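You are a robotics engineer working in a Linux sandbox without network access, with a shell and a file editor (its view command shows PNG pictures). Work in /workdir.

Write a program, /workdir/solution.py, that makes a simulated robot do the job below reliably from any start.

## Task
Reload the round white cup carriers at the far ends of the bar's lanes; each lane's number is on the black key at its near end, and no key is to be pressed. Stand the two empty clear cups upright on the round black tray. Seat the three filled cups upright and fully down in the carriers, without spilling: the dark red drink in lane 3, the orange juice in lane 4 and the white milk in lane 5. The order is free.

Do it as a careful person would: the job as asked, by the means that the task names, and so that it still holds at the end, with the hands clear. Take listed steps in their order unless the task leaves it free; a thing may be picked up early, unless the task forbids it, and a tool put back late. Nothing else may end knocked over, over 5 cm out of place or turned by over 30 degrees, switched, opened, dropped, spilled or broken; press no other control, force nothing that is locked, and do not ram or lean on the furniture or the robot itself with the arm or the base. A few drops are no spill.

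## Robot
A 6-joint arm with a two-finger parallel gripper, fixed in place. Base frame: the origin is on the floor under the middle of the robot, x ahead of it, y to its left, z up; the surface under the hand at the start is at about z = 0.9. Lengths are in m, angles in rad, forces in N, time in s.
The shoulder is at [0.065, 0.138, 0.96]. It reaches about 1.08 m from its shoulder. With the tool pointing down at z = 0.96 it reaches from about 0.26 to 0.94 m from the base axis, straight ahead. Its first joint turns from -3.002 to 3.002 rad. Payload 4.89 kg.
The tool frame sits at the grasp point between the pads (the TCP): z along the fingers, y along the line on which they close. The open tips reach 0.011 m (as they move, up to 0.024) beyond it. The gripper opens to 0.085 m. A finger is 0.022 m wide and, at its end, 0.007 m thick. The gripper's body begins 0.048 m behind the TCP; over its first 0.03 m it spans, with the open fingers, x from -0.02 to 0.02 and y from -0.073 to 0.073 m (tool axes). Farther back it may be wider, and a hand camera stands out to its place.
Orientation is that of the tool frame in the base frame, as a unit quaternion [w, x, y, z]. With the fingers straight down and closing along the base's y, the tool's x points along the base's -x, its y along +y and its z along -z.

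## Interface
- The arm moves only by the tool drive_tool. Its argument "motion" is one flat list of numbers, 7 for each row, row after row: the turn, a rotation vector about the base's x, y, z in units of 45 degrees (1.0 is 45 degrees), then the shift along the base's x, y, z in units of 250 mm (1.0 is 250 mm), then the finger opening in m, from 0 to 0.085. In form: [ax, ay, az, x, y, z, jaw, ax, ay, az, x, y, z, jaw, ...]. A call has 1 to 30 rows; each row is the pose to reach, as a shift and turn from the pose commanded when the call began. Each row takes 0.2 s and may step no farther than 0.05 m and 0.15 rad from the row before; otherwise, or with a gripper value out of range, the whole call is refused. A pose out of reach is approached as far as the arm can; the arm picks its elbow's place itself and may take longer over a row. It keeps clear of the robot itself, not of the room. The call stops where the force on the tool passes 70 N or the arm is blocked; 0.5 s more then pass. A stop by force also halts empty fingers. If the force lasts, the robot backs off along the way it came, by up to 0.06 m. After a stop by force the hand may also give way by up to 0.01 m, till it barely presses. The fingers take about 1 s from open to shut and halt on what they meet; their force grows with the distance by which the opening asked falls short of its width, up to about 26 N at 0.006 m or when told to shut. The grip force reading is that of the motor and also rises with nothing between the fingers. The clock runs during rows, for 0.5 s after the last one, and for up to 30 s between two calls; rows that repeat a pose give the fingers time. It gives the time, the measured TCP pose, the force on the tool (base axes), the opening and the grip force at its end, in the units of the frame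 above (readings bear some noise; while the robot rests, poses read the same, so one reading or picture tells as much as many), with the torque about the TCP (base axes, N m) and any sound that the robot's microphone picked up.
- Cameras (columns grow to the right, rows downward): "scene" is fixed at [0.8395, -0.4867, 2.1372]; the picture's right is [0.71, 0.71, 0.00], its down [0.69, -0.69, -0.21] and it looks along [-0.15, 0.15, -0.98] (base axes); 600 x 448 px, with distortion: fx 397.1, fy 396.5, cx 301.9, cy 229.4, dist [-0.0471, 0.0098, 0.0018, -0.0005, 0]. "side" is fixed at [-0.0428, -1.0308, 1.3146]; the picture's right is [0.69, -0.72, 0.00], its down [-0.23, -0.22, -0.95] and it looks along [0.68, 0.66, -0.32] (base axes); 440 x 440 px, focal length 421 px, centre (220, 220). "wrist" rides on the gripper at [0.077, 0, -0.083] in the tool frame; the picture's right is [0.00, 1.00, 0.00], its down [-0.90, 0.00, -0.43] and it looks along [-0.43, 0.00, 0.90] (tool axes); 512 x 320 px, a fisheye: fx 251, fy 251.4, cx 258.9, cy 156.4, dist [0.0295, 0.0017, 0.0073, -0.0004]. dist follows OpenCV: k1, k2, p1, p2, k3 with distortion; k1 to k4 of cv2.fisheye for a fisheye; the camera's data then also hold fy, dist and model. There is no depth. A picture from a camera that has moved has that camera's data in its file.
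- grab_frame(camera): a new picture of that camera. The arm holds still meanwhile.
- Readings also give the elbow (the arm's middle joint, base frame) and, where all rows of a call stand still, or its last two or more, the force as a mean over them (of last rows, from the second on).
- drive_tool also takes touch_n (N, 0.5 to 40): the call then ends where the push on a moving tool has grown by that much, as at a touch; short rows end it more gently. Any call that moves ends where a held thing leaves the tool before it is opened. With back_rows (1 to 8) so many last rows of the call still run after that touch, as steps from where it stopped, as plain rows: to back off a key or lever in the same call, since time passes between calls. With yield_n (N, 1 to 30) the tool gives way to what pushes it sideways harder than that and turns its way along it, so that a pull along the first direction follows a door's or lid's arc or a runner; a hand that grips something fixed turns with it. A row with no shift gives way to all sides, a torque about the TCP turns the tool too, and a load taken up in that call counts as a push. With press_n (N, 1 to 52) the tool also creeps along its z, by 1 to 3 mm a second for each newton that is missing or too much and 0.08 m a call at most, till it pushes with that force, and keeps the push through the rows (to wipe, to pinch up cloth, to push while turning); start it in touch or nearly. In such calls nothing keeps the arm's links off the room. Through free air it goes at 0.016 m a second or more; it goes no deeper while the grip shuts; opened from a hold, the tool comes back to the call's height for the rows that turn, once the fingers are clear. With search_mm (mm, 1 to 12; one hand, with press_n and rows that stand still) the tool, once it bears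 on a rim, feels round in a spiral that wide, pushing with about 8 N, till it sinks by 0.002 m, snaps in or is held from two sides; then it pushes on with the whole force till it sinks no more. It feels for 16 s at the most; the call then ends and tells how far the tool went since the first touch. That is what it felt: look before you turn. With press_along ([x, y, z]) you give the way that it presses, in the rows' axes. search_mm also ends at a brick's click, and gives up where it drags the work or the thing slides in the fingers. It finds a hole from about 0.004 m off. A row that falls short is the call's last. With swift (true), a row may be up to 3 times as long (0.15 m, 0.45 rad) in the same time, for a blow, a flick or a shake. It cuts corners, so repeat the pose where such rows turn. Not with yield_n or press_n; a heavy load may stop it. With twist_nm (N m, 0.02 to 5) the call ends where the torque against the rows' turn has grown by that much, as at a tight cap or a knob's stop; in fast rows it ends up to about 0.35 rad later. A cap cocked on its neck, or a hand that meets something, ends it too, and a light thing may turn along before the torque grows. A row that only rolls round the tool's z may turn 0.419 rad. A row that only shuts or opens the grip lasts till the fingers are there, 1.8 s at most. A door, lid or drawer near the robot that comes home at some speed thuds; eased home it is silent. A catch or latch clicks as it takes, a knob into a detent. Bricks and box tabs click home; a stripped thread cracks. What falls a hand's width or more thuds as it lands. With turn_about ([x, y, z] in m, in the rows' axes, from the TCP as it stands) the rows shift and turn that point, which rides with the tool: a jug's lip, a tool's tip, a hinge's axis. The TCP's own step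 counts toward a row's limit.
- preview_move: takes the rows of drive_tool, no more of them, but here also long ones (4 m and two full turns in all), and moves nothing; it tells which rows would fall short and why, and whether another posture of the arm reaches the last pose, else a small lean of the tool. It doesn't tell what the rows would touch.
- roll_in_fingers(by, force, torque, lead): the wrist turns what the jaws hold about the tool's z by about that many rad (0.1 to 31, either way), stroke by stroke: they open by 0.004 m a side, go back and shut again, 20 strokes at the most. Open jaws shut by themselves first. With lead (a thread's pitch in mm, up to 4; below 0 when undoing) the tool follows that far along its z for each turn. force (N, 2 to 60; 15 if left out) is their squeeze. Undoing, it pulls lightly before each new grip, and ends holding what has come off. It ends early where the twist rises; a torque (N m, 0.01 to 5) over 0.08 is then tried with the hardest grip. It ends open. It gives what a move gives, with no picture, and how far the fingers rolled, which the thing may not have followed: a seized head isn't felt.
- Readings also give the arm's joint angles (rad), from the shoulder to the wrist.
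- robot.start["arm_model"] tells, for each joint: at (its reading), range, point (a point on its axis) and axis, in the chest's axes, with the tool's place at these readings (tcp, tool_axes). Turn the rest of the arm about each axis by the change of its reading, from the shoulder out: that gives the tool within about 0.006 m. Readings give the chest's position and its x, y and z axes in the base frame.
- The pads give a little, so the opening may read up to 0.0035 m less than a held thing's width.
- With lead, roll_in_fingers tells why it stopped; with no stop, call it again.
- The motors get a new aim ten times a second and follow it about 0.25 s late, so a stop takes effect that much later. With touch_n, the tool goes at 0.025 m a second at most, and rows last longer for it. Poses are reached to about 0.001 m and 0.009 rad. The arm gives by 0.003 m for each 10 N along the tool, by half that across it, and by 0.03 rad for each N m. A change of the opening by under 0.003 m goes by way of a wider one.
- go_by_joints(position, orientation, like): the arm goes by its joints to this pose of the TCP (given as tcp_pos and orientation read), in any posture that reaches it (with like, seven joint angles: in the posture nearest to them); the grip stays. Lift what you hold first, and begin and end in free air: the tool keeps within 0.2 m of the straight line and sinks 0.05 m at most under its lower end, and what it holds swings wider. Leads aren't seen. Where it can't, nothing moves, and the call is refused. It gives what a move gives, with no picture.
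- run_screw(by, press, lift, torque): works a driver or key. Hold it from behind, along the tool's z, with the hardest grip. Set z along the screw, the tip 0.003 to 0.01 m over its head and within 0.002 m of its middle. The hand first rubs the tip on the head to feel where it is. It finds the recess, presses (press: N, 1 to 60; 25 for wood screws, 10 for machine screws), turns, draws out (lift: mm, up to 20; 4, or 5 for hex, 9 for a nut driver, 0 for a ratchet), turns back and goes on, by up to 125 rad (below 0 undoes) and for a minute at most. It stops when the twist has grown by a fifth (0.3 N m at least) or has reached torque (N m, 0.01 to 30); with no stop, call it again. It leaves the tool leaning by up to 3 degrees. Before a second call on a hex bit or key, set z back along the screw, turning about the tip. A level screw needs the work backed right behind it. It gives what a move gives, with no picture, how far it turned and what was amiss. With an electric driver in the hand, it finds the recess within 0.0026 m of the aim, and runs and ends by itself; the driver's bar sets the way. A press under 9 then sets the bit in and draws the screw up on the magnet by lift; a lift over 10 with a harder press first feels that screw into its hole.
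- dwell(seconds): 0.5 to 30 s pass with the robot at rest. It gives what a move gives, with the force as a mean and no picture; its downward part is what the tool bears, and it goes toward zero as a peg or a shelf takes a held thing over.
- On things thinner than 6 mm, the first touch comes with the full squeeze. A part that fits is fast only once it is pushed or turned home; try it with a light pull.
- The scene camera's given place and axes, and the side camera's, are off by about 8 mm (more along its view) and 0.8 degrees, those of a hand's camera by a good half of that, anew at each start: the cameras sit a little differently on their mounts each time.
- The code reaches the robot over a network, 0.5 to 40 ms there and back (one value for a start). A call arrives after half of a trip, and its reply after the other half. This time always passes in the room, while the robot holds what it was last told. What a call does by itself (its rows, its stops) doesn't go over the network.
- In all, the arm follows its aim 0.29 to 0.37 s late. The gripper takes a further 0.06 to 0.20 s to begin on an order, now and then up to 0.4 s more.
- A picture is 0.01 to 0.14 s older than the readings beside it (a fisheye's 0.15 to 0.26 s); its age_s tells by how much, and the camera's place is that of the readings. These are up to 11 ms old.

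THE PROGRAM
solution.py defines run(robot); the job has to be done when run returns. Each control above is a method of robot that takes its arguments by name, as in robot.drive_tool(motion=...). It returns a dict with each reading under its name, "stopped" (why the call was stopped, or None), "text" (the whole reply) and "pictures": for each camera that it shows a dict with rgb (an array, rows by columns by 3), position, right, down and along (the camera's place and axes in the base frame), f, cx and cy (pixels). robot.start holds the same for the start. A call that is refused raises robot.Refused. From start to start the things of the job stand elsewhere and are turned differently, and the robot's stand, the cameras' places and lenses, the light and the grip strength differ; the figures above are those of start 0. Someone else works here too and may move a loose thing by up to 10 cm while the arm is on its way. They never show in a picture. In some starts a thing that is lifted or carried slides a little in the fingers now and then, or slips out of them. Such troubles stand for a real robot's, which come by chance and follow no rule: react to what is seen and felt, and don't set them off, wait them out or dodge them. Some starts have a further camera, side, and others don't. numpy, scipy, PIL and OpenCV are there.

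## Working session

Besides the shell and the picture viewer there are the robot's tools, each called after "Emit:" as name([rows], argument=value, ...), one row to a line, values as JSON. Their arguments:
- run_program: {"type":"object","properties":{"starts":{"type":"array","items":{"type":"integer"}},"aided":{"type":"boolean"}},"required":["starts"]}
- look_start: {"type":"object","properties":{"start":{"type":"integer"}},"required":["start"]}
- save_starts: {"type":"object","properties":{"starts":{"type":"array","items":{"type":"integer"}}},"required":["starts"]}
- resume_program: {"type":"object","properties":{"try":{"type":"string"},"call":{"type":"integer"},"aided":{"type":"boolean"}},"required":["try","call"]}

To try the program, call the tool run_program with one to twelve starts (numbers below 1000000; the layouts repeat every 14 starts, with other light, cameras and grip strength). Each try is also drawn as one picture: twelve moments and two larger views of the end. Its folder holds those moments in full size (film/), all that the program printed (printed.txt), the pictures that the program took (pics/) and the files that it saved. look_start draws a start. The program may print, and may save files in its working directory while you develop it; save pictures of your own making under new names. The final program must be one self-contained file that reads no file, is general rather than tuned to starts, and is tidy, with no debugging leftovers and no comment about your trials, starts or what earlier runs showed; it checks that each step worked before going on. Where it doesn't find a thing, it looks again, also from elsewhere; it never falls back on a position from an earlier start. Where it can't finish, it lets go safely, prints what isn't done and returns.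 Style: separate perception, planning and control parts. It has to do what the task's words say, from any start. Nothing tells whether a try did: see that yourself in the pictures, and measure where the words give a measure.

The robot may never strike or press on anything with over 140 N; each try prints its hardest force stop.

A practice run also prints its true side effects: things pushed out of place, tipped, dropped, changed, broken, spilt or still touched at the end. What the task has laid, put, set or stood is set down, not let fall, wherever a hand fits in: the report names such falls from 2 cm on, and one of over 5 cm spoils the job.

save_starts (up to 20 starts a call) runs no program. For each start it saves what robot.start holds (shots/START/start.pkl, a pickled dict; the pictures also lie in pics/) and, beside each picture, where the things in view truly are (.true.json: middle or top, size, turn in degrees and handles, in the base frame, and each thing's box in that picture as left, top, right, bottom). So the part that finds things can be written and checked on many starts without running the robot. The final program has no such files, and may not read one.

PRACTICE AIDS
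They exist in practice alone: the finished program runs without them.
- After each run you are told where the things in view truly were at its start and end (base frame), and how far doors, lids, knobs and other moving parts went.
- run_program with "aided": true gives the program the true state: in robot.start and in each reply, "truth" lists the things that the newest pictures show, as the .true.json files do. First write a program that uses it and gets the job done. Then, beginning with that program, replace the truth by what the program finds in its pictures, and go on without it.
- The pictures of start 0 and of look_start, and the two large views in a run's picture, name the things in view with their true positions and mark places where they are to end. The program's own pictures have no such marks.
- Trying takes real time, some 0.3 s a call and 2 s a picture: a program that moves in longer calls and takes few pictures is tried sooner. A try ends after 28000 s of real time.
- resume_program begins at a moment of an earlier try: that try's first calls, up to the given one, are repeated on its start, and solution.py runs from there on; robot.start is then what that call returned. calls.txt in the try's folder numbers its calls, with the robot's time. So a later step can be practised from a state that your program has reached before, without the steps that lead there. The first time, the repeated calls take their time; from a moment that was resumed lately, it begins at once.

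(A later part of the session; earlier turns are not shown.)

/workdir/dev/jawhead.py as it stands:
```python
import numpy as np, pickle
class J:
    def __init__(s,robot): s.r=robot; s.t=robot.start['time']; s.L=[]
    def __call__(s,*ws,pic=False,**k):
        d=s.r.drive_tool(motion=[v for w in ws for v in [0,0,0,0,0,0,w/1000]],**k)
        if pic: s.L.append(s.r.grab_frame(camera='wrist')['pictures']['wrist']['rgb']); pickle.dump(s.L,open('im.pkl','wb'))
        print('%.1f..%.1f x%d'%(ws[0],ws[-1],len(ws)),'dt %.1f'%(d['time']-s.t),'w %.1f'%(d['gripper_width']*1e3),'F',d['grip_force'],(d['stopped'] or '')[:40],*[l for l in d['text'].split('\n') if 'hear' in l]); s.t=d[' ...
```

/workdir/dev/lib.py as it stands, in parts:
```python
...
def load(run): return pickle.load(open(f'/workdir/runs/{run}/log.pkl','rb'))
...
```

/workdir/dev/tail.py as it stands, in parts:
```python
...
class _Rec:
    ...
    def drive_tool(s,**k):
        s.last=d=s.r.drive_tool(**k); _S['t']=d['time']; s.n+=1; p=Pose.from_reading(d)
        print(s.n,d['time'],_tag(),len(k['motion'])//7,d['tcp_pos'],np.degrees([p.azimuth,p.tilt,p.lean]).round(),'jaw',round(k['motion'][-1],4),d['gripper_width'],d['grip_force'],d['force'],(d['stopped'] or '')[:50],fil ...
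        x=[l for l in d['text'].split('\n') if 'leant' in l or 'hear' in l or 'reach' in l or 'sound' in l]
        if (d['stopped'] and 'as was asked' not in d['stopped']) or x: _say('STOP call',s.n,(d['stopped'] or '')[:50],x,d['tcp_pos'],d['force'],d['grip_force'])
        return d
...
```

```bash
cd /workdir && cat dev/jawhead.py - > dev/feel.py <<'E'
def run(robot):
    def go(w,n=3):
        d=robot.drive_tool(motion=[0,0,0,0,0,0,w/1000]*n); return d['grip_force'],'%.1f:%.1f%s%s'%(w,d['grip_force'],'*' if d['stopped'] else '','CRACK' if 'crack' in d['text'] else ''),d['time']
    for i in range(30):
        w=74.0+.1*(i%6); o=[]; t0=None
        while w>66:
            f,s,t=go(w); o.append(s); t0=t0 or t
            if f>=1.0: break
            w-=.6
        while f<7 and w>64:
            w-=3.2; f,s,t=go(w); o.append(s)
        print(*o[-4:],'n%d %.0fs'%(len(o),t-t0)); go(85)
E
cp dev/feel.py solution.py
```

```text
(no output)
```

Emit:
resume_program(try="016_start27", call=123)

```text
start 27: the program ran to its end; ended at 929 s after 475 calls; force stops 0; side effects: cup spare broken; picture: runs/021_start27/film.png
truly, at the start (base frame, m): plastic cup middle [1.005, 0.22, 0.937], turned -90.0 degrees; round tray middle [0.437, -0.562, 0.912], turned 90.0 degrees; plastic cup middle [1.012, -0.05, 0.937], turned -90.0 degrees; cup of red drink middle [0.689, -0.401, 0.941], turned -129.0 degrees; third lane cup seat top [0.995, 0.476, 0.896], turned -90.0 degrees; plastic cup middle [0.769, -0.562, 0.941], turned 82.0 degrees; fourth lane cup seat top [1.005, 0.22, 0.896], turned -90.0 degrees; plastic cup middle [0.979, -0.388, 0.941], turned 111.0 degrees; fifth lane cup seat top [1.012, -0.05, 0.896], turned -90.0 degrees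; fifth lane key middle [0.345, -0.135, 0.904], slid to -0.0 (shut 0.0, open 0.003); fourth lane key middle [0.345, 0.155, 0.904], slid to -0.0 (shut 0.0, open 0.003)
truly, at the end (base frame, m): plastic cup middle [1.005, 0.22, 0.937], turned -90.0 degrees; round tray middle [0.437, -0.562, 0.912], turned 90.0 degrees; plastic cup middle [0.378, -0.583, 0.945], turned -148.0 degrees; cup of red drink middle [0.994, 0.476, 0.937], turned -70.0 degrees; third lane cup seat top [0.995, 0.476, 0.896], turned -90.0 degrees; plastic cup middle [0.769, -0.562, 0.941], turned 82.0 degrees; fourth lane cup seat top [1.005, 0.22, 0.896], turned -90.0 degrees; plastic cup middle [0.983, -0.389, 0.941], turned 110.0 degrees; fifth lane cup seat top [1.012, -0.05, 0.896], turned -90.0 degrees; coaster middle [1.25, -0.565, 0.903], turned -90.0 degrees; fifth cup carrier middle [1.012, -0.05, 0.868], slid to -0.0 (shut 0.0, open 0.605); paper napkin middle [0.97, -0.75, 0.905], its own corners [[0.906, -0.695, 0.905], [0.914, -0.814, 0.905], [1.034, -0.806, 0.905], [1.025, -0.686, 0.905]], 100% lying open; paper napkin middle [0.97, -0.75, 0.905], its own corners [[0.91, -0.69, 0.904], [0.91, -0.81, 0.904], [1.03, -0.81, 0.904], [1.03, -0.69, 0.905]], 100% lying open; paper napkin middle [0.97, -0.75, 0.904], its own corners [[0.914, -0.686, 0.904], [0.906, -0.806, 0.904], [1.025, -0.814, 0.904], [1.034, -0.695, 0.904]], 100% lying open; napkin tray middle [0.97, -0.75, 0.909], turned -90.0 degrees
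truly, parts that move: fifth lane key slides from 0 (shut) to 3 (open) mm: -0 at the start, -0 to -0 on the way, -0 at the end; fourth lane key slides from 0 (shut) to 3 (open) mm: -0 at the start, -0 to -0 on the way, -0 at the end; fifth cup carrier slides from 0 (shut) to 605 (open) mm: -0 at the start, -0 to -0 on the way, -0 at the end
72.8:0.6 72.2:1.2 69.0:6.6 65.8:14.2 n6 9s
71.1:0.7* 70.5:3.0* 67.3:0.1*CRACK 64.1:25.8 n9 12s
67.6:0.1 67.0:0.1 66.4:0.0 62.6:2.4* n15 20s
67.7:0.1 67.1:0.1 66.5:0.0 62.7:3.3 n15 18s
67.2:0.1 66.6:0.1 66.0:0.0 62.2:3.8 n16 19s
67.3:0.0 66.7:0.2 66.1:0.1 62.3:4.6 n16 20s
67.4:0.0 66.8:0.2 66.2:0.2 62.4:3.2 n15 20s
67.5:0.0 66.9:0.1 66.3:0.1 62.5:4.7 n15 20s
67.6:0.1 67.0:0.0 66.4:0.1 62.6:0.9* n15 21s
67.7:0.0 67.1:0.0 66.5:0.1 62.7:1.5 n15 19s
67.2:0.0 66.6:0.0 66.0:0.1 62.2:2.5 n16 21s
67.3:0.1 66.7:0.0 66.1:0.1 62.3:1.8 n16 20s
67.4:0.0 66.8:0.1 66.2:0.2 62.4:1.1 n15 19s
67.5:0.2 66.9:0.0 66.3:0.1 62.5:2.0 n15 19s
67.6:0.0 67.0:0.1 66.4:0.0 62.6:1.8 n15 19s
67.7:0.1 67.1:0.0 66.5:0.0 62.7:0.5 n15 18s
67.2:0.1 66.6:0.1 66.0:0.0 62.2:1.5 n16 21s
67.3:0.0 66.7:0.1 66.1:0.0 62.3:2.2 n16 20s
67.4:0.1 66.8:0.0 66.2:0.0 62.4:0.8 n15 19s
67.5:0.0 66.9:0.1 66.3:0.0 62.5:1.0 n15 19s
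67.6:0.1 67.0:0.1 66.4:0.0 62.6:1.3 n15 20s
67.7:0.2 67.1:0.0 66.5:0.2 62.7:0.6 n15 20s
67.2:0.0 66.6:0.1 66.0:0.1 62.2:1.2 n16 21s
67.3:0.0 66.7:0.1 66.1:0.1 62.3:2.0 n16 20s
67.4:0.1 66.8:0.1 66.2:0.1 62.4:1.2 n15 21s
67.5:0.1 66.9:0.0 66.3:0.1 62.5:1.7 n15 20s
67.6:0.0 67.0:0.0 66.4:0.1 62.6:0.0 n15 18s
67.7:0.1 67.1:0.1 66.5:0.0 62.7:1.4 n15 18s
67.2:0.1 66.6:0.0 66.0:0.1 62.2:2.3 n16 22s
67.3:0.0 66.7:0.1 66.1:0.2 62.3:0.5 n16 22s
```

```bash
cd /workdir && cat > solution.py <<'E'
import numpy as np
def run(robot):
    t0=robot.start['time']
    def s(d): return '%.1fs %.1f/%.1f%s%s'%(d['time']-t0,d['gripper_width']*1e3,d['grip_force'],'*' if d['stopped'] else '','CRACK' if 'crack' in d['text'] else '')
    for w in (73.4,70.2,67,63.8):
        d=robot.drive_tool(motion=[0,0,0,0,0,0,w/1000]); o=[s(d)]
        for i in range(6): d=robot.dwell(seconds=.5); o.append(s(d))
        print(w,' | '.join(o),d['force'],d['wrist_torque'])
E
head -c 1500 runs/014_start4/printed.txt; echo; tail -n 45 runs/014_start4/solution.py | cut -c1-200
```

```text
        self.holding = self.squeeze >= GRIP_NONE
        if not self.holding:
            raise Dropped("the fingers shut on nothing")

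    def release(self):
        self.holding = False
        self.set_opening(OPEN)

    def lower(self, depth):
        """Lowers the held cup by that much at most. Tells whether it touched down."""
        return self.move(self.pose.shifted(-depth * UP), 0.002 if depth < 0.03 else 0.004, touch=2.5)


import pickle
def _pos(t): return np.array(t.get('centre',t.get('top')))
def run(robot):
    np.set_printoptions(precision=1,suppress=True)
    arm=Arm(robot.start); hand=Hand(robot,arm); LOG=[]; T={}
    out=open('exp.txt','w')
    def pic(tag):
        d=robot.grab_frame(camera='wrist'); LOG.append((tag,'wrist',d,hand.reading)); return d['truth']
    def cups(tr): return [t for t in tr if t['name'] in('plastic cup','cup of red drink')]
    def rep(tag):
        t=min(cups(pic(tag)),key=lambda t:np.linalg.norm(_pos(t)-hand.pose.p)); p=hand.pose; d=_pos(t)-p.p; f=heading(p.azimuth)
        print(tag,hand.reading['time'],np.array([d@f,d@np.cross(UP,f),d[2]])*1e3,'tilt',t['tilt'],'w',hand.reading['gripper_width'],hand.squeeze,file=out,flush=True); return t
    C=[_pos(t) for t in cups(robot.start['truth'])]
    filled=[c for c in C if c[2]>.939]; empt=[c for c in C if c[2]<.939]
    tray=[_pos(t) for t in robot.start['truth'] if 'tray' in t['name']][0]
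    world=World(); world.tray=at_height(tray,TRAY_Z); world.cups={i:Cup(c-.041*UP) for i,c in enumerate(C)}; plan=Planner(arm,world)
    pic('s0')
    G=[(.072,0),(.068,-.003),(.072,0),(.076,.002)]
    try:
        for k,i in enumerate([i for i,c in enumerate(C) if c[2]<.939][:1]+[i for i,c in enumerate(C) if c[2]>.939]):
            h,b=G[k]; cup=world.cups[i]; g=plan.transfer(i,cup.foot)[1]
            g=Pose(cup.point(h)-b*heading(g.azimuth),g.azimuth,g.tilt); tag='%d_h%g_b%g_'%(k,h*1e3,b*1e3)
            hand.travel(g.backed(NEAR_LOOK)); pic(tag+'near'); hand.move(g,.012); rep(tag+'in'); hand.grip(); rep(tag+'grip')
            try:
                hand.move(g.shifted(.02*UP),.01)
                for j,(r,a) in enumerate([(.8,15),(.7,-50),(.85,5)]):
                    hand.travel(Pose(at_height(arm.root+r*heading(rad(a)),CARRY_Z+.015),rad(a+12),g.tilt)); rep(tag+'leg%d'%j)
                hand.travel(g.shifted(.03*UP)); t=rep(tag+'back')
                hand.move(hand.pose.shifted(at_height(cup.foot-_pos(t),-.012))); hand.lower(.035); rep(tag+'down')
            except Dropped as e: print(tag,e,hand.reading['time'],hand.pose.p*1e3,file=out,flush=True)
            hand.release(); hand.move(hand.pose.backed(NEAR_LOOK)); rep(tag+'after')
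    finally: pickle.dump((robot.start,LOG),open('log.pkl','wb'))
```

Emit:
resume_program(try="016_start27", call=123)

```text
start 27: the program ran to its end; ended at 290 s after 28 calls; force stops 0; side effects: cup spare broken; cup spare is still touched; picture: runs/022_start27/film.png
truly, at the start (base frame, m): plastic cup middle [1.005, 0.22, 0.937], turned -90.0 degrees; round tray middle [0.437, -0.562, 0.912], turned 90.0 degrees; plastic cup middle [1.012, -0.05, 0.937], turned -90.0 degrees; cup of red drink middle [0.689, -0.401, 0.941], turned -129.0 degrees; third lane cup seat top [0.995, 0.476, 0.896], turned -90.0 degrees; plastic cup middle [0.769, -0.562, 0.941], turned 82.0 degrees; fourth lane cup seat top [1.005, 0.22, 0.896], turned -90.0 degrees; plastic cup middle [0.979, -0.388, 0.941], turned 111.0 degrees; fifth lane cup seat top [1.012, -0.05, 0.896], turned -90.0 degrees; fifth lane key middle [0.345, -0.135, 0.904], slid to -0.0 (shut 0.0, open 0.003); fourth lane key middle [0.345, 0.155, 0.904], slid to -0.0 (shut 0.0, open 0.003)
truly, at the end (base frame, m): plastic cup middle [1.005, 0.22, 0.937], turned -90.0 degrees; round tray middle [0.437, -0.562, 0.912], turned 90.0 degrees; plastic cup middle [0.378, -0.583, 0.945], turned -148.0 degrees; cup of red drink middle [0.994, 0.476, 0.937], turned -70.0 degrees; third lane cup seat top [0.995, 0.476, 0.896], turned -90.0 degrees; plastic cup middle [0.769, -0.562, 0.941], turned 82.0 degrees; fourth lane cup seat top [1.005, 0.22, 0.896], turned -90.0 degrees; plastic cup middle [0.981, -0.389, 0.941], turned 110.0 degrees; fifth lane cup seat top [1.012, -0.05, 0.896], turned -90.0 degrees; coaster middle [1.25, -0.565, 0.903], turned -90.0 degrees; fifth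 cup carrier middle [1.012, -0.05, 0.868], slid to -0.0 (shut 0.0, open 0.605); paper napkin middle [0.97, -0.75, 0.905], its own corners [[0.906, -0.695, 0.905], [0.914, -0.814, 0.905], [1.034, -0.806, 0.905], [1.025, -0.686, 0.905]], 100% lying open; paper napkin middle [0.97, -0.75, 0.905], its own corners [[0.91, -0.69, 0.904], [0.91, -0.81, 0.904], [1.03, -0.81, 0.904], [1.03, -0.69, 0.905]], 100% lying open; paper napkin middle [0.97, -0.75, 0.904], its own corners [[0.914, -0.686, 0.904], [0.906, -0.806, 0.904], [1.025, -0.814, 0.904], [1.034, -0.695, 0.904]], 100% lying open; napkin tray middle [0.97, -0.75, 0.909], turned -90.0 degrees
truly, parts that move: fifth lane key slides from 0 (shut) to 3 (open) mm: -0 at the start, -0 to -0 on the way, -0 at the end; fourth lane key slides from 0 (shut) to 3 (open) mm: -0 at the start, -0 to -0 on the way, -0 at the end; fifth cup carrier slides from 0 (shut) to 605 (open) mm: -0 at the start, -0 to -0 on the way, -0 at the end
73.4 1.0s 74.0/0.1 | 2.0s 74.0/0.1 | 3.0s 74.0/0.0 | 4.0s 74.0/0.0 | 5.0s 74.0/0.0 | 6.0s 74.0/0.1 | 7.0s 74.0/0.1 [0.1, 0.2, -0.5] [0.01, 0.01, 0.0]
70.2 8.4s 67.4/25.5 | 9.4s 71.4/0.6 | 10.4s 70.7/0.2 | 11.4s 70.7/0.7 | 12.4s 70.7/0.7 | 13.4s 71.2/0.2 | 14.4s 71.0/0.6 [0.0, -0.8, -0.4] [0.02, -0.03, -0.02]
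67 16.3s 67.4/0.1*CRACK | 17.3s 67.4/0.0 | 18.3s 67.4/0.1 | 19.3s 67.4/0.0 | 20.3s 67.4/0.0 | 21.3s 67.4/0.0 | 22.3s 67.4/0.1 [0.1, 0.2, -0.7] [0.01, -0.03, -0.01]
63.8 23.7s 65.1/5.6 | 24.7s 65.1/5.6 | 25.7s 65.1/6.0 | 26.7s 65.1/5.0 | 27.7s 65.1/5.5 | 28.7s 65.1/5.4 | 29.7s 65.1/5.7 [0.5, 0.0, 0.7] [0.0, -0.01, 0.02]
```

```bash
cd /workdir && python3 - <<'E'
import pickle
st,log=pickle.load(open('/workdir/runs/016_start27/log.pkl','rb')); d=log[41][2]; print({k:v for k,v in d.items() if k not in('pictures','truth')})
E
cat > solution.py <<'E'
import numpy as np, time
def run(robot):
    d=robot.preview_move(motion=[0,0,0,0,0,0,.085]); print({k:v for k,v in d.items() if k not in('pictures','truth')})
    t0=robot.start['time']; sg=1
    def s(d): return '%.1f %.1f/%.1f%s%s'%(d['time']-t0,d['gripper_width']*1e3,d['grip_force'],'*' if d['stopped'] else '','CRACK' if 'crack' in d['text'] else '')
    d=robot.drive_tool(motion=[0,0,0,0,0,0,.0734]*3); t0=d['time']; print(s(d))
    for i in range(5):
        sg=-sg; d=robot.drive_tool(motion=[0,0,0,0,0,sg*.0011/.25,.0702]); print(s(d))
E
```

```text
{'stopped': None, 'text': 'taken', 'taken': ''}
```

Emit:
resume_program(try="016_start27", call=123)

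```text
start 27: the program ran to its end; ended at 267 s after 7 calls; force stops 0; side effects: none; picture: runs/023_start27/film.png
truly, at the start (base frame, m): plastic cup middle [1.005, 0.22, 0.937], turned -90.0 degrees; round tray middle [0.437, -0.562, 0.912], turned 90.0 degrees; plastic cup middle [1.012, -0.05, 0.937], turned -90.0 degrees; cup of red drink middle [0.689, -0.401, 0.941], turned -129.0 degrees; third lane cup seat top [0.995, 0.476, 0.896], turned -90.0 degrees; plastic cup middle [0.769, -0.562, 0.941], turned 82.0 degrees; fourth lane cup seat top [1.005, 0.22, 0.896], turned -90.0 degrees; plastic cup middle [0.979, -0.388, 0.941], turned 111.0 degrees; fifth lane cup seat top [1.012, -0.05, 0.896], turned -90.0 degrees; fifth lane key middle [0.345, -0.135, 0.904], slid to -0.0 (shut 0.0, open 0.003); fourth lane key middle [0.345, 0.155, 0.904], slid to -0.0 (shut 0.0, open 0.003)
truly, at the end (base frame, m): plastic cup middle [1.005, 0.22, 0.937], turned -90.0 degrees; round tray middle [0.437, -0.562, 0.912], turned 90.0 degrees; plastic cup middle [0.378, -0.583, 0.945], turned -148.0 degrees; cup of red drink middle [0.994, 0.476, 0.937], turned -70.0 degrees; third lane cup seat top [0.995, 0.476, 0.896], turned -90.0 degrees; plastic cup middle [0.769, -0.562, 0.941], turned 82.0 degrees; fourth lane cup seat top [1.005, 0.22, 0.896], turned -90.0 degrees; plastic cup middle [0.979, -0.389, 0.941], turned 110.0 degrees; fifth lane cup seat top [1.012, -0.05, 0.896], turned -90.0 degrees; coaster middle [1.25, -0.565, 0.903], turned -90.0 degrees; fifth cup carrier middle [1.012, -0.05, 0.868], slid to -0.0 (shut 0.0, open 0.605); paper napkin middle [0.97, -0.75, 0.905], its own corners [[0.906, -0.695, 0.905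], [0.914, -0.814, 0.905], [1.034, -0.806, 0.905], [1.025, -0.686, 0.905]], 100% lying open; paper napkin middle [0.97, -0.75, 0.905], its own corners [[0.91, -0.69, 0.904], [0.91, -0.81, 0.904], [1.03, -0.81, 0.904], [1.03, -0.69, 0.905]], 100% lying open; paper napkin middle [0.97, -0.75, 0.904], its own corners [[0.914, -0.686, 0.904], [0.906, -0.806, 0.904], [1.025, -0.814, 0.904], [1.034, -0.695, 0.904]], 100% lying open; napkin tray middle [0.97, -0.75, 0.909], turned -90.0 degrees
truly, parts that move: fifth lane key slides from 0 (shut) to 3 (open) mm: -0 at the start, -0 to -0 on the way, -0 at the end; fourth lane key slides from 0 (shut) to 3 (open) mm: -0 at the start, -0 to -0 on the way, -0 at the end; fifth cup carrier slides from 0 (shut) to 605 (open) mm: -0 at the start, -0 to -0 on the way, -0 at the end
{'stopped': None, 'text': 'every row is in reach', 'every row is in reach': ''}
0.0 74.0/0.1
1.5 66.8/22.9
2.3 70.7/0.0*
3.1 70.7/0.0
3.9 70.7/0.0
4.7 70.7/0.0
```

```bash
cd /workdir; ls; wc -l src/*.py; cat src/f_hand.py
```

```text
__pycache__
dev
pics
runs
shots
solution.py
src
start0
view
   75 src/a_base.py
  218 src/b_view.py
  359 src/c_things.py
  299 src/e_plan.py
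  123 src/f_hand.py
  403 src/g_job.py
 1477 total


# ------------------------------------------------------------------ control

OPEN = 0.085
GRIP_STEP = 0.0032  # smaller changes of the opening go by way of a wider one
GRIP_FIRM, GRIP_WEAK, GRIP_NONE = 7.0, 4.5, 1.0  # N; the cups crack at about 20


class Trouble(Exception):
    """A step did not work out."""


class Dropped(Trouble):
    """The cup has left the fingers."""


class Hand:
    """Moves the tool and the fingers and takes the wrist camera's pictures."""

    def __init__(self, robot, arm):
        self.robot, self.arm = robot, arm
        self.reading = robot.start
        self.opening, self.holding = OPEN, False
        self.mount = np.zeros(4)
        self.blocks = 0  # moves that something stood in the way of

    @property
    def pose(self):
        return self.arm.unwound(Pose.from_reading(self.reading))

    @property
    def squeeze(self):
        return self.reading["grip_force"]

    @property
    def dent(self):
        """By what part of its width the fingers squeeze the held cup."""
        return max(CUP_WIDTH - self.reading["gripper_width"], 0) / (2 * CUP_RIM.radius)

    def look(self):
        return View(self.robot.grab_frame(camera="wrist")["pictures"]["wrist"], self.pose, self.mount)

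    def drive(self, poses, touch=None):
        """One call through these poses. Tells whether it ended early, at a touch of so many
        newtons or as a cup that is not yet held shifted between the fingers."""
        start = self.pose
        rows = [[*Rotation.from_matrix(pose.axes @ start.axes.T).as_rotvec() / rad(45),
                 *(pose.p - start.p) / 0.25, self.opening] for pose in poses + poses[-1:] * 2]
        options = {"touch_n": touch} if touch else {}
        self.reading = self.robot.drive_tool(motion=np.ravel(rows).tolist(), **options)
        stopped = self.reading["stopped"] or ""
        if self.holding and ("left the tool" in stopped or self.squeeze < GRIP_NONE):
            self.holding = False
            raise Dropped("a cup slipped out of the fingers")
        if stopped and "as much as was asked" not in stopped and "left the tool" not in stopped:
            self.blocks += 1
            raise Trouble(f"a move ended early: {stopped}")
        return bool(stopped)

    def move(self, goal, step=0.015, curved=False, touch=None):
        """Goes to the goal with a soft start and end, straight or round the base. Tells
        whether it ended at a touch."""
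        start, goal, root = self.pose, self.arm.unwound(self.arm.kept_off(goal)), self.arm.root
        ends = np.array([[*pose.p, pose.azimuth, pose.tilt, pose.lean, self.arm.bearing(pose.p), gap(pose.p, root)]
                         for pose in (start, goal)])

        def between(part):
            x, y, z, azimuth, tilt, lean, bearing, radius = ends[0] + part * (ends[1] - ends[0])
            place = at_height(root + radius * heading(bearing) if curved else (x, y), z)
            return self.arm.kept_off(Pose(place, azimuth, tilt, lean))

        pace = max(np.linalg.norm(between(part + 0.1).p - between(part).p) for part in np.arange(10) / 10) * 10
        rows = max(pace / step, np.abs(ends[1] - ends[0])[3:6].sum() / 0.11, 1)
        legs = int(np.ceil(rows / (18 if self.holding else 25)))
        speeds = np.convolve(np.ones(int(np.ceil(rows / legs))), np.ones(3))
        for leg in range(legs):
            if self.drive([between((leg + part) / legs) for part in np.cumsum(speeds) / speeds.sum()], touch) and touch:
                return True
            if self.holding and self.squeeze < GRIP_WEAK:
                self.grip()
        if not touch and np.linalg.norm(self.pose.p - goal.p) > 0.015:
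            raise Trouble("the arm fell short of a pose")
        return False

    def travel(self, goal):
        """Goes to the goal over the tops of the cups. Wide turns of the tool are made
        pointing down, where every azimuth is in reach."""
        start, goal = self.pose, self.arm.unwound(goal)
        if start.p[2] < CARRY_Z - 0.01:
            self.move(self.arm.raised(start, CARRY_Z), 0.02)
        sides = [pose.azimuth - self.arm.bearing(pose.p) for pose in (start, goal)]
        if abs(sides[0] - sides[1]) > rad(100) or start.tilt * goal.tilt < -0.05:
            for pose in (start, goal):
                bearing, radius = self.arm.bearing(pose.p), np.clip(gap(pose.p, self.arm.root), 0.45, 0.75)
                middle = at_height(self.arm.root + radius * heading(bearing), max(CARRY_Z + 0.03, pose.p[2]))
                self.move(Pose(middle, pose.azimuth, 0.0), 0.04, curved=True)
        above = self.arm.raised(goal, CARRY_Z)
        self.move(above, 0.04, curved=True)
        if np.linalg.norm(above.p - goal.p) > 0.001:
            self.move(goal, 0.02)

    def set_opening(self, opening):
        self.opening = opening
        if self.drive([self.pose]):
            self.drive([self.pose])

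    def grip(self):
        """Shuts step by step till the cup is held firmly but far from cracking."""
        self.opening = min(self.opening, 0.0766)
        while self.squeeze < GRIP_FIRM and self.opening > 0.06:
            self.set_opening(self.opening - GRIP_STEP)
        self.holding = self.squeeze >= GRIP_NONE
        if not self.holding:
            raise Dropped("the fingers shut on nothing")

    def release(self):
        self.holding = False
        self.set_opening(OPEN)

    def lower(self, depth):
        """Lowers the held cup by that much at most. Tells whether it touched down."""
        return self.move(self.pose.shifted(-depth * UP), 0.002 if depth < 0.03 else 0.004, touch=2.5)
```

```bash
cd /workdir; cat src/g_job.py
```

```text
# ------------------------------------------------------------------ the job

# Tours of high views: the TCP's distance from the base, bearing in degrees, height over the
# counter and the tool's tilt in degrees. Each further tour is made only if things are missing.
TOURS = [
    [(0.42, 40, 0.3, 20), (0.72, 30, 0.27, 42), (0.72, 8, 0.27, 42), (0.72, -17, 0.27, 42),
     (0.72, -42, 0.27, 42), (0.42, -38, 0.3, 20), (0.42, 0, 0.3, 20)],
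    [(0.4, 20, 0.22, 10), (0.55, 55, 0.22, 15), (0.82, 38, 0.2, 42), (0.85, 20, 0.2, 42), (0.85, -4, 0.2, 42),
     (0.85, -28, 0.2, 42), (0.78, -47, 0.25, 42), (0.58, -28, 0.25, 25), (0.4, -20, 0.22, 10)],
]
EMPTIES = ("first empty cup", "second empty cup")
ALL_CUPS = (*EMPTIES, *LANE_OF)


class Job:
    def __init__(self, robot):
        self.arm, self.world = Arm(robot.start), World()
        self.hand, self.plan = Hand(robot, self.arm), Planner(self.arm, self.world)
        self.done = set()
        self.held = None  # the cup's name, the cup as last seen in the fingers and the pose then

    # -- finding things

    def view_of(self, point, back=FAR_LOOK):
        pose = self.plan.look(point, back)
        if pose is None:
            raise Trouble("a place can't be looked at")
        self.hand.travel(pose)
        return self.hand.look()

    def tour(self, stops):
        """Pictures from these high poses; they also tell how the camera sits on its mount."""
        views = []
        for radius, bearing, height, tilt in stops:
            place = at_height(self.arm.root + radius * heading(rad(bearing)), COUNTER_Z + height)
            self.hand.travel(Pose(place, rad(bearing), rad(tilt)))
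            views.append(self.hand.look())
        self.hand.mount = find_mount([view.picture for view in views], views[-1].pose, self.hand.reading["gripper_width"])
        return [View(view.picture, view.pose, self.hand.mount) for view in views]

    def survey(self):
        """Finds the tray, the carriers and the cups, as far as they are not known."""
        world, views, ahead = self.world, [], self.arm.root + [0.55, 0, 0]
        for stops in TOURS:
            if world.tray is not None and len(world.seats) == len(LANE_OF) and len(world.cups) == len(ALL_CUPS):
                return
            views += self.tour(stops)
            if world.tray is None:
                world.tray = find_tray(views, ahead, 1.0)
            looked = list(world.seats.values())
            if len(world.seats) < len(LANE_OF):
                for lane, key in self.read_keys(key_row(views, ahead, 0.8)).items():
                    if lane in LANE_OF.values() and lane not in world.seats:
                        self.find_carrier(lane, carrier_spots(views, key, world.forward))
            for spot in cup_spots(views, ahead, 0.95):
                known = [cup.foot for cup in world.cups.values()] + list(world.seats.values())
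                on_counter = world.edge is None or (spot - world.edge) @ world.forward > 0.02
                if len(world.cups) < len(ALL_CUPS) and on_counter and all(gap(spot, p) > 0.07 for p in known):
                    self.note_cups(self.view_of(spot), spot, 0.1)
            for seat in looked:
                if len(world.cups) < len(ALL_CUPS):
                    self.note_cups(self.view_of(seat, NEAR_LOOK - 0.02), seat, 0.03)
        if world.tray is None:
            raise Trouble("the tray was not found")

    def read_keys(self, row):
        """Lane number to key. Also finds the lanes' direction and the counter's edge."""
        if len(row) < 2:
            return {}
        across = np.linalg.svd(row - np.mean(row, 0))[2][0]
        forward = np.cross(across, UP) * np.sign(np.cross(across, UP) @ (row[0] - self.arm.root))
        readings = []
        for key in sorted(row, key=lambda key: gap(key, self.arm.root)):
            pose = self.plan.key_look(key)
            if pose is None or set(LANE_OF.values()) <= set(number_keys(readings, forward)):
                continue
            self.hand.travel(pose)
            view = self.hand.look()
            scores = digit_scores(view, key, forward)
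            if max(scores.values()) > 0.72:
                readings.append((key, scores))
                if self.world.edge is None:
                    self.world.forward, self.world.edge = forward, counter_edge(view, key, forward)
                    self.arm.mind_edge(self.world.edge, forward)
        return number_keys(readings, forward)

    def find_carrier(self, lane, spots):
        for spot in spots:
            view = self.view_of(spot, NEAR_LOOK)
            seat, score = fit_carrier(view, spot, 0.02)
            if score > 0.25:
                self.world.seats[lane] = seat
                self.note_cups(view, seat, 0.03)
                return

    def note_cups(self, view, around, reach):
        """Adds the cups that this view shows round a place and that are not yet known."""
        cups = self.world.cups
        for cup in upright_cups(view, around, reach, self.world.seats.values()):
            name = cup.drink or next((name for name in EMPTIES if name not in cups), None)
            if name and name not in cups and all(gap(cup.foot, other.foot) > 0.06 for other in cups.values()):
                cups[name] = cup

    def spot_again(self, name, view, reach, expected=True):
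        """Updates the named cup, and others that have moved, from a view. Tells whether the
        cup shows there upright."""
        world, seen = self.world, False
        cups, last = world.cups, world.grounded(world.cups[name])
        for cup in upright_cups(view, last.foot, reach, world.seats.values(), [last] * expected):
            alike = [key for key in cups if cups[key].drink == cup.drink]
            key = min(alike, key=lambda key: gap(cups[key].foot, cup.foot), default=None)
            if key and (key == name or 0.015 < gap(cups[key].foot, cup.foot) < reach) and not (seen and key == name):
                cups[key] = world.grounded(replace(cups[key], foot=cup.foot, axis=cup.axis))
                seen |= key == name
        return seen

    def search(self, name):
        """Looks for a cup that is not where it was, first there and then round about. One
        that is not found is forgotten, so that a new survey looks for it."""
        last = self.world.cups[name]
        outward = heading(self.arm.bearing(last.foot))
        aside = np.cross(UP, outward)
        for shift in (0 * UP, -0.1 * outward, 0.12 * aside, -0.12 * aside, 0.12 * outward, 0.26 * aside, -0.26 * aside):
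            pose = self.plan.look(last.foot + shift, FAR_LOOK + 0.03)
            if pose is None:
                continue
            self.hand.travel(pose)
            view = self.hand.look()
            lying = None if last.drink else lying_cup(view, at_height(last.foot + shift, TRAY_Z), 0.17, self.world.tray)
            if lying and all(gap(lying.foot, cup.foot) > 0.03 for key, cup in self.world.cups.items() if key != name):
                self.world.cups[name] = lying
                return
            if self.spot_again(name, view, 0.35, expected=False):
                return
        del self.world.cups[name]
        raise Trouble("it was not found again")

    def check_tray(self, view):
        """Follows the tray, and what stands on it, if it has been moved. Tells whether it has."""
        world = self.world
        tray = find_tray([view], world.tray, 0.16)
        if tray is None or gap(tray, world.tray) < 0.015:
            return False
        for name, cup in world.cups.items():
            if world.on_tray(cup):
                world.cups[name] = replace(cup, foot=cup.foot + tray - world.tray)
        world.tray = tray
        return True

    def check_goal(self, name):
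        """Looks at where the named cup is to go, with the hand still free."""
        world, drink = self.world, self.world.cups[name].drink
        if not drink:
            self.check_tray(self.view_of(world.tray, FAR_LOOK + 0.05))
            return
        lane = LANE_OF[drink]
        view = self.view_of(world.seats[lane], NEAR_LOOK)
        seat, score = fit_carrier(view, world.seats[lane], 0.015)
        if score < 0.25 or upright_cups(view, seat, 0.03, [seat]):
            self.note_cups(view, seat, 0.03)
            raise Trouble(f"the carrier of lane {lane} is not seen to be free")
        world.seats[lane] = seat

    # -- handling cups

    def refit(self, cup, reach):
        """The cup as a new picture shows it, near where it was; None if it doesn't show there."""
        views = [self.hand.look()]
        if cup.lying:
            seen, score = fit_lying(views, cup, reach / 2)
        else:
            seen, _ = fit_cup(views, cup, reach, 0.004)
            if cup.lean > rad(3):
                seen, _ = fit_leaning(views, seen, [0])
            score = sureness(views[0], seen)
        return seen if score > CUP_CLEAR else None

    def close_in(self, name, grasp):
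        """From the far look into the grasp, checking the cup on the way; then grips it.
        Tells whether the cup was where it should be."""
        hand, cup = self.hand, self.world.cups[name]
        hand.move(grasp.backed(NEAR_LOOK))
        seen = self.refit(cup, 0.009)
        if seen:
            self.world.cups[name] = seen = self.world.grounded(seen)
            grasp, cup = grasp.shifted(seen.point(GRIP_HEIGHT) - cup.point(GRIP_HEIGHT)), seen
            seen = None if hand.move(grasp, touch=4) else cup if cup.lying else self.refit(cup, 0.006)
        if not seen:
            hand.move(grasp.backed(NEAR_LOOK + 0.02))
            return False
        grasp = grasp.shifted(seen.point(GRIP_HEIGHT) - cup.point(GRIP_HEIGHT))
        if np.linalg.norm(grasp.p - hand.pose.p) > 0.0015:
            hand.move(grasp)
        self.held = (name, seen, hand.pose)
        hand.grip()
        return True

    def pick_upright(self, name, goal):
        """Takes the named cup where it is now seen to stand. Tells whether it is held."""
        cups = self.world.cups
        for _ in range(3):
            room, grasp = self.plan.transfer(name, goal)
            if room < SCANT:
                raise Trouble("there is no room to take it")
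            self.hand.travel(grasp.backed(FAR_LOOK))
            before = dict(cups)
            if not self.spot_again(name, self.hand.look(), 0.15):
                self.search(name)
                return False
            if all(gap(before[key].foot, cup.foot) < 0.015 for key, cup in cups.items()):
                return self.close_in(name, grasp_pose(cups[name], grasp.azimuth, grasp.tilt))
        return False

    def right_cup(self, name):
        """Stands the named fallen cup up on the tray, or else first lays it down more handily."""
        hand, cups = self.hand, self.world.cups
        room, grasp, righting = self.plan.fallen_grasp(name)
        if room < SCANT:
            raise Trouble("it lies out of reach")
        before, hover = cups[name], self.arm.raised(grasp.backed(NEAR_LOOK + 0.04), COUNTER_Z)
        hand.travel(hover)
        cups[name], score = fit_lying([hand.look()], before, 0.009)
        shift = cups[name].point(GRIP_HEIGHT) - before.point(GRIP_HEIGHT)
        if score < CUP_CLEAR:
            self.search(name)
        elif np.linalg.norm(shift) < 0.01 and cups[name].axis @ before.axis > np.cos(0.1):
            if self.close_in(name, grasp.shifted(shift)):
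                self.set_down() if righting else self.lay_down()

    def lay_down(self):
        """Lays the held cup on the tray so that it can be stood up from there."""
        hand, (name, cup, pose) = self.hand, self.held
        room, down = self.plan.laying(name, cup, pose)
        if room < SCANT:
            raise Trouble("there is no room to turn it round")
        hand.move(hand.pose.shifted(0.03 * UP), 0.01)
        hand.travel(down.shifted(0.03 * UP))
        hand.move(down.shifted(0.012 * UP))
        hand.lower(0.018)
        self.world.cups[name], self.held = cup.carried(pose, hand.pose), None
        hand.release()
        hand.move(hand.pose.backed(NEAR_LOOK))
        self.search(name)

    def cup_in_hand(self):
        """Sees how the cup now sits in the fingers: it may have slid and pitched."""
        name, cup, pose = self.held
        view, cup, dent = self.hand.look(), cup.carried(pose, self.hand.pose), self.hand.dent
        best = CUP_CLEAR
        for reach in (0.006, 0.016):
            if best < 0.42:
                shifted, _ = fit_cup([view], cup, reach, reach + 0.002, dent)
                seen, score = fit_leaning([view], shifted, rad([-14, -7, 0, 7, 14]), dent=dent)
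                if score > best:
                    best, self.held = score, (name, seen, view.pose)
        return view

    def placing(self, goal=None):
        """The goal, if none is given the held cup's best one, and the pose that stands it there."""
        name, cup, pose = self.held
        goals = [goal] if goal is not None else self.plan.tray_spots(name)
        room, best = self.plan.choose((room, (goal, down)) for goal in goals
                                      for room, down in [self.plan.placing(name, cup, pose, goal)])
        if room < SCANT:
            raise Trouble("there is no room to set it down")
        return best

    def set_down(self, goal=None):
        """Carries the held cup to the goal or else the tray, stands it there and lets go."""
        hand = self.hand
        hand.move(hand.pose.shifted(0.02 * UP), 0.01)
        spot, down = self.placing(goal)
        if gap(down.p, hand.pose.p) > 0.03 or abs(down.tilt - hand.pose.tilt) > 0.25:
            hand.travel(self.arm.raised(down, CARRY_Z))
            view = self.cup_in_hand()
            if goal is None and self.check_tray(view):
                spot, down = self.placing()
                hand.travel(self.arm.raised(down, CARRY_Z))
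        for _ in range(3):
            if self.touch_down(spot):
                self.let_go()
                return
            hand.move(hand.pose.shifted(0.015 * UP), 0.005)
        raise Trouble("it would not stand in its place")

    def touch_down(self, spot):
        """Steadies the held cup upright over the spot and lowers it till it touches. Tells
        whether it is then seen to stand there and not, say, on a carrier's lip."""
        hand = self.hand
        down = self.placing(spot)[1]
        for height in (0.035, 0.018, 0.018, 0.018):
            hand.move(self.arm.raised(down, down.p[2] + height))
            self.cup_in_hand()
            down = self.placing(spot)[1]
            if height < 0.02 and abs(down.tilt - hand.pose.tilt) < rad(2) and gap(down.p, hand.pose.p) < 0.003:
                break
        hand.move(down.shifted(0.012 * UP))
        hand.lower(0.022)
        self.cup_in_hand()
        name, cup, pose = self.held
        return self.world.stands(cup.carried(pose, hand.pose), spot)

    def let_go(self):
        """Opens, backs off and notes how the cup stands."""
        hand, (name, cup, pose) = self.hand, self.held
        cup = cup.carried(pose, hand.pose)
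        cup = self.world.cups[name] = replace(cup, foot=cup.point(GRIP_HEIGHT) - GRIP_HEIGHT * UP, axis=UP)
        hand.release()
        self.held, views = None, [hand.look()]
        for back in (NEAR_LOOK, FAR_LOOK - NEAR_LOOK):
            hand.move(hand.pose.backed(back))
            views.insert(0, hand.look())
        cup, _ = fit_cup(views, cup, 0.012, 0.008)
        seen, _ = fit_leaning(views[-1:], cup, [0])
        score = cup_score(views, seen)
        if score < CUP_CLEAR or not self.world.in_place(seen):
            seen, score = fit_leaning(views, cup, rad([-12, 0, 12, 24]), rad([-12, 0, 12]))
        if score > CUP_CLEAR:
            self.world.cups[name] = seen if seen.lean > rad(6) else replace(seen, foot=seen.point(0.07) - 0.07 * UP, axis=UP)
            if self.world.in_place(seen):
                self.done.add(name)

    def put_back(self):
        """Frees the hand after a mishap; a held cup goes back to where it was taken from."""
        hand = self.hand
        if hand.holding:
            cup = self.world.cups[self.held[0]]
            with suppress(Trouble):
                self.lay_down() if cup.lying else self.set_down(cup.foot)
        with suppress(Trouble):
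            if hand.holding:
                hand.lower(hand.pose.p[2] - COUNTER_Z - 0.03)
        with suppress(Trouble):
            hand.release()
            if hand.pose.p[2] < CARRY_Z - 0.04:
                hand.move(hand.pose.backed(NEAR_LOOK))

    def shift_cup(self, name):
        """One try at bringing the named cup to its place."""
        cup = self.world.cups[name]
        try:
            if cup.lying:
                self.right_cup(name)
                return
            if gap(cup.foot, self.plan.goal(name)) > 0.03:
                self.check_goal(name)
            goal = self.plan.goal(name)
            if goal is not None and self.pick_upright(name, goal):
                self.set_down(goal if cup.drink else None)
        except Dropped as trouble:
            print(f"{name}: {trouble}")
            self.world.cups[name] = replace(cup, foot=at_height(self.hand.pose.p, COUNTER_Z), axis=UP)
            self.put_back()
            self.search(name)

    def make_room(self):
        """Has cups on the tray that crowd a fallen one stood elsewhere."""
        cups = self.world.cups
        for fallen in [cup for cup in cups.values() if cup.lying]:
            self.done -= {name for name in EMPTIES if name in cups and gap(cups[name].foot, fallen.point(GRIP_HEIGHT)) < 0.14}

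    def review(self):
        """Looks once more at every placed cup; one that is no longer there is to be done again."""
        for name in sorted(self.done, key=lambda name: self.arm.bearing(self.world.cups[name].foot), reverse=True):
            cup = self.world.cups[name]
            view = self.view_of(cup.foot)
            if not cup.drink:
                self.check_tray(view)
            seen = self.spot_again(name, view, 0.15)
            if not seen or not self.world.in_place(self.world.cups[name]):
                self.done.remove(name)

    def work(self):
        tries = dict.fromkeys(ALL_CUPS, 0)
        for _ in range(3):
            self.survey()
            while name := self.plan.next_cup([name for name in self.world.cups if name not in self.done and tries[name] < 10]):
                tries[name] += 1
                try:
                    self.shift_cup(name)
                except Trouble as trouble:
                    if self.hand.blocks > 2:
                        raise
                    print(f"{name}: {trouble}")
                    tries[name] += 2
                    self.put_back()
            self.review()
            if len(self.done) == len(ALL_CUPS):
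                return
            self.make_room()


def run(robot):
    job = Job(robot)
    try:
        job.work()
    except (Trouble, robot.Refused) as trouble:
        print(f"Stopped: {trouble}")
        job.put_back()
    left = [name for name in ALL_CUPS if name not in job.done]
    print("Not done: " + ", ".join(left) if left else "All cups are in place.")
```

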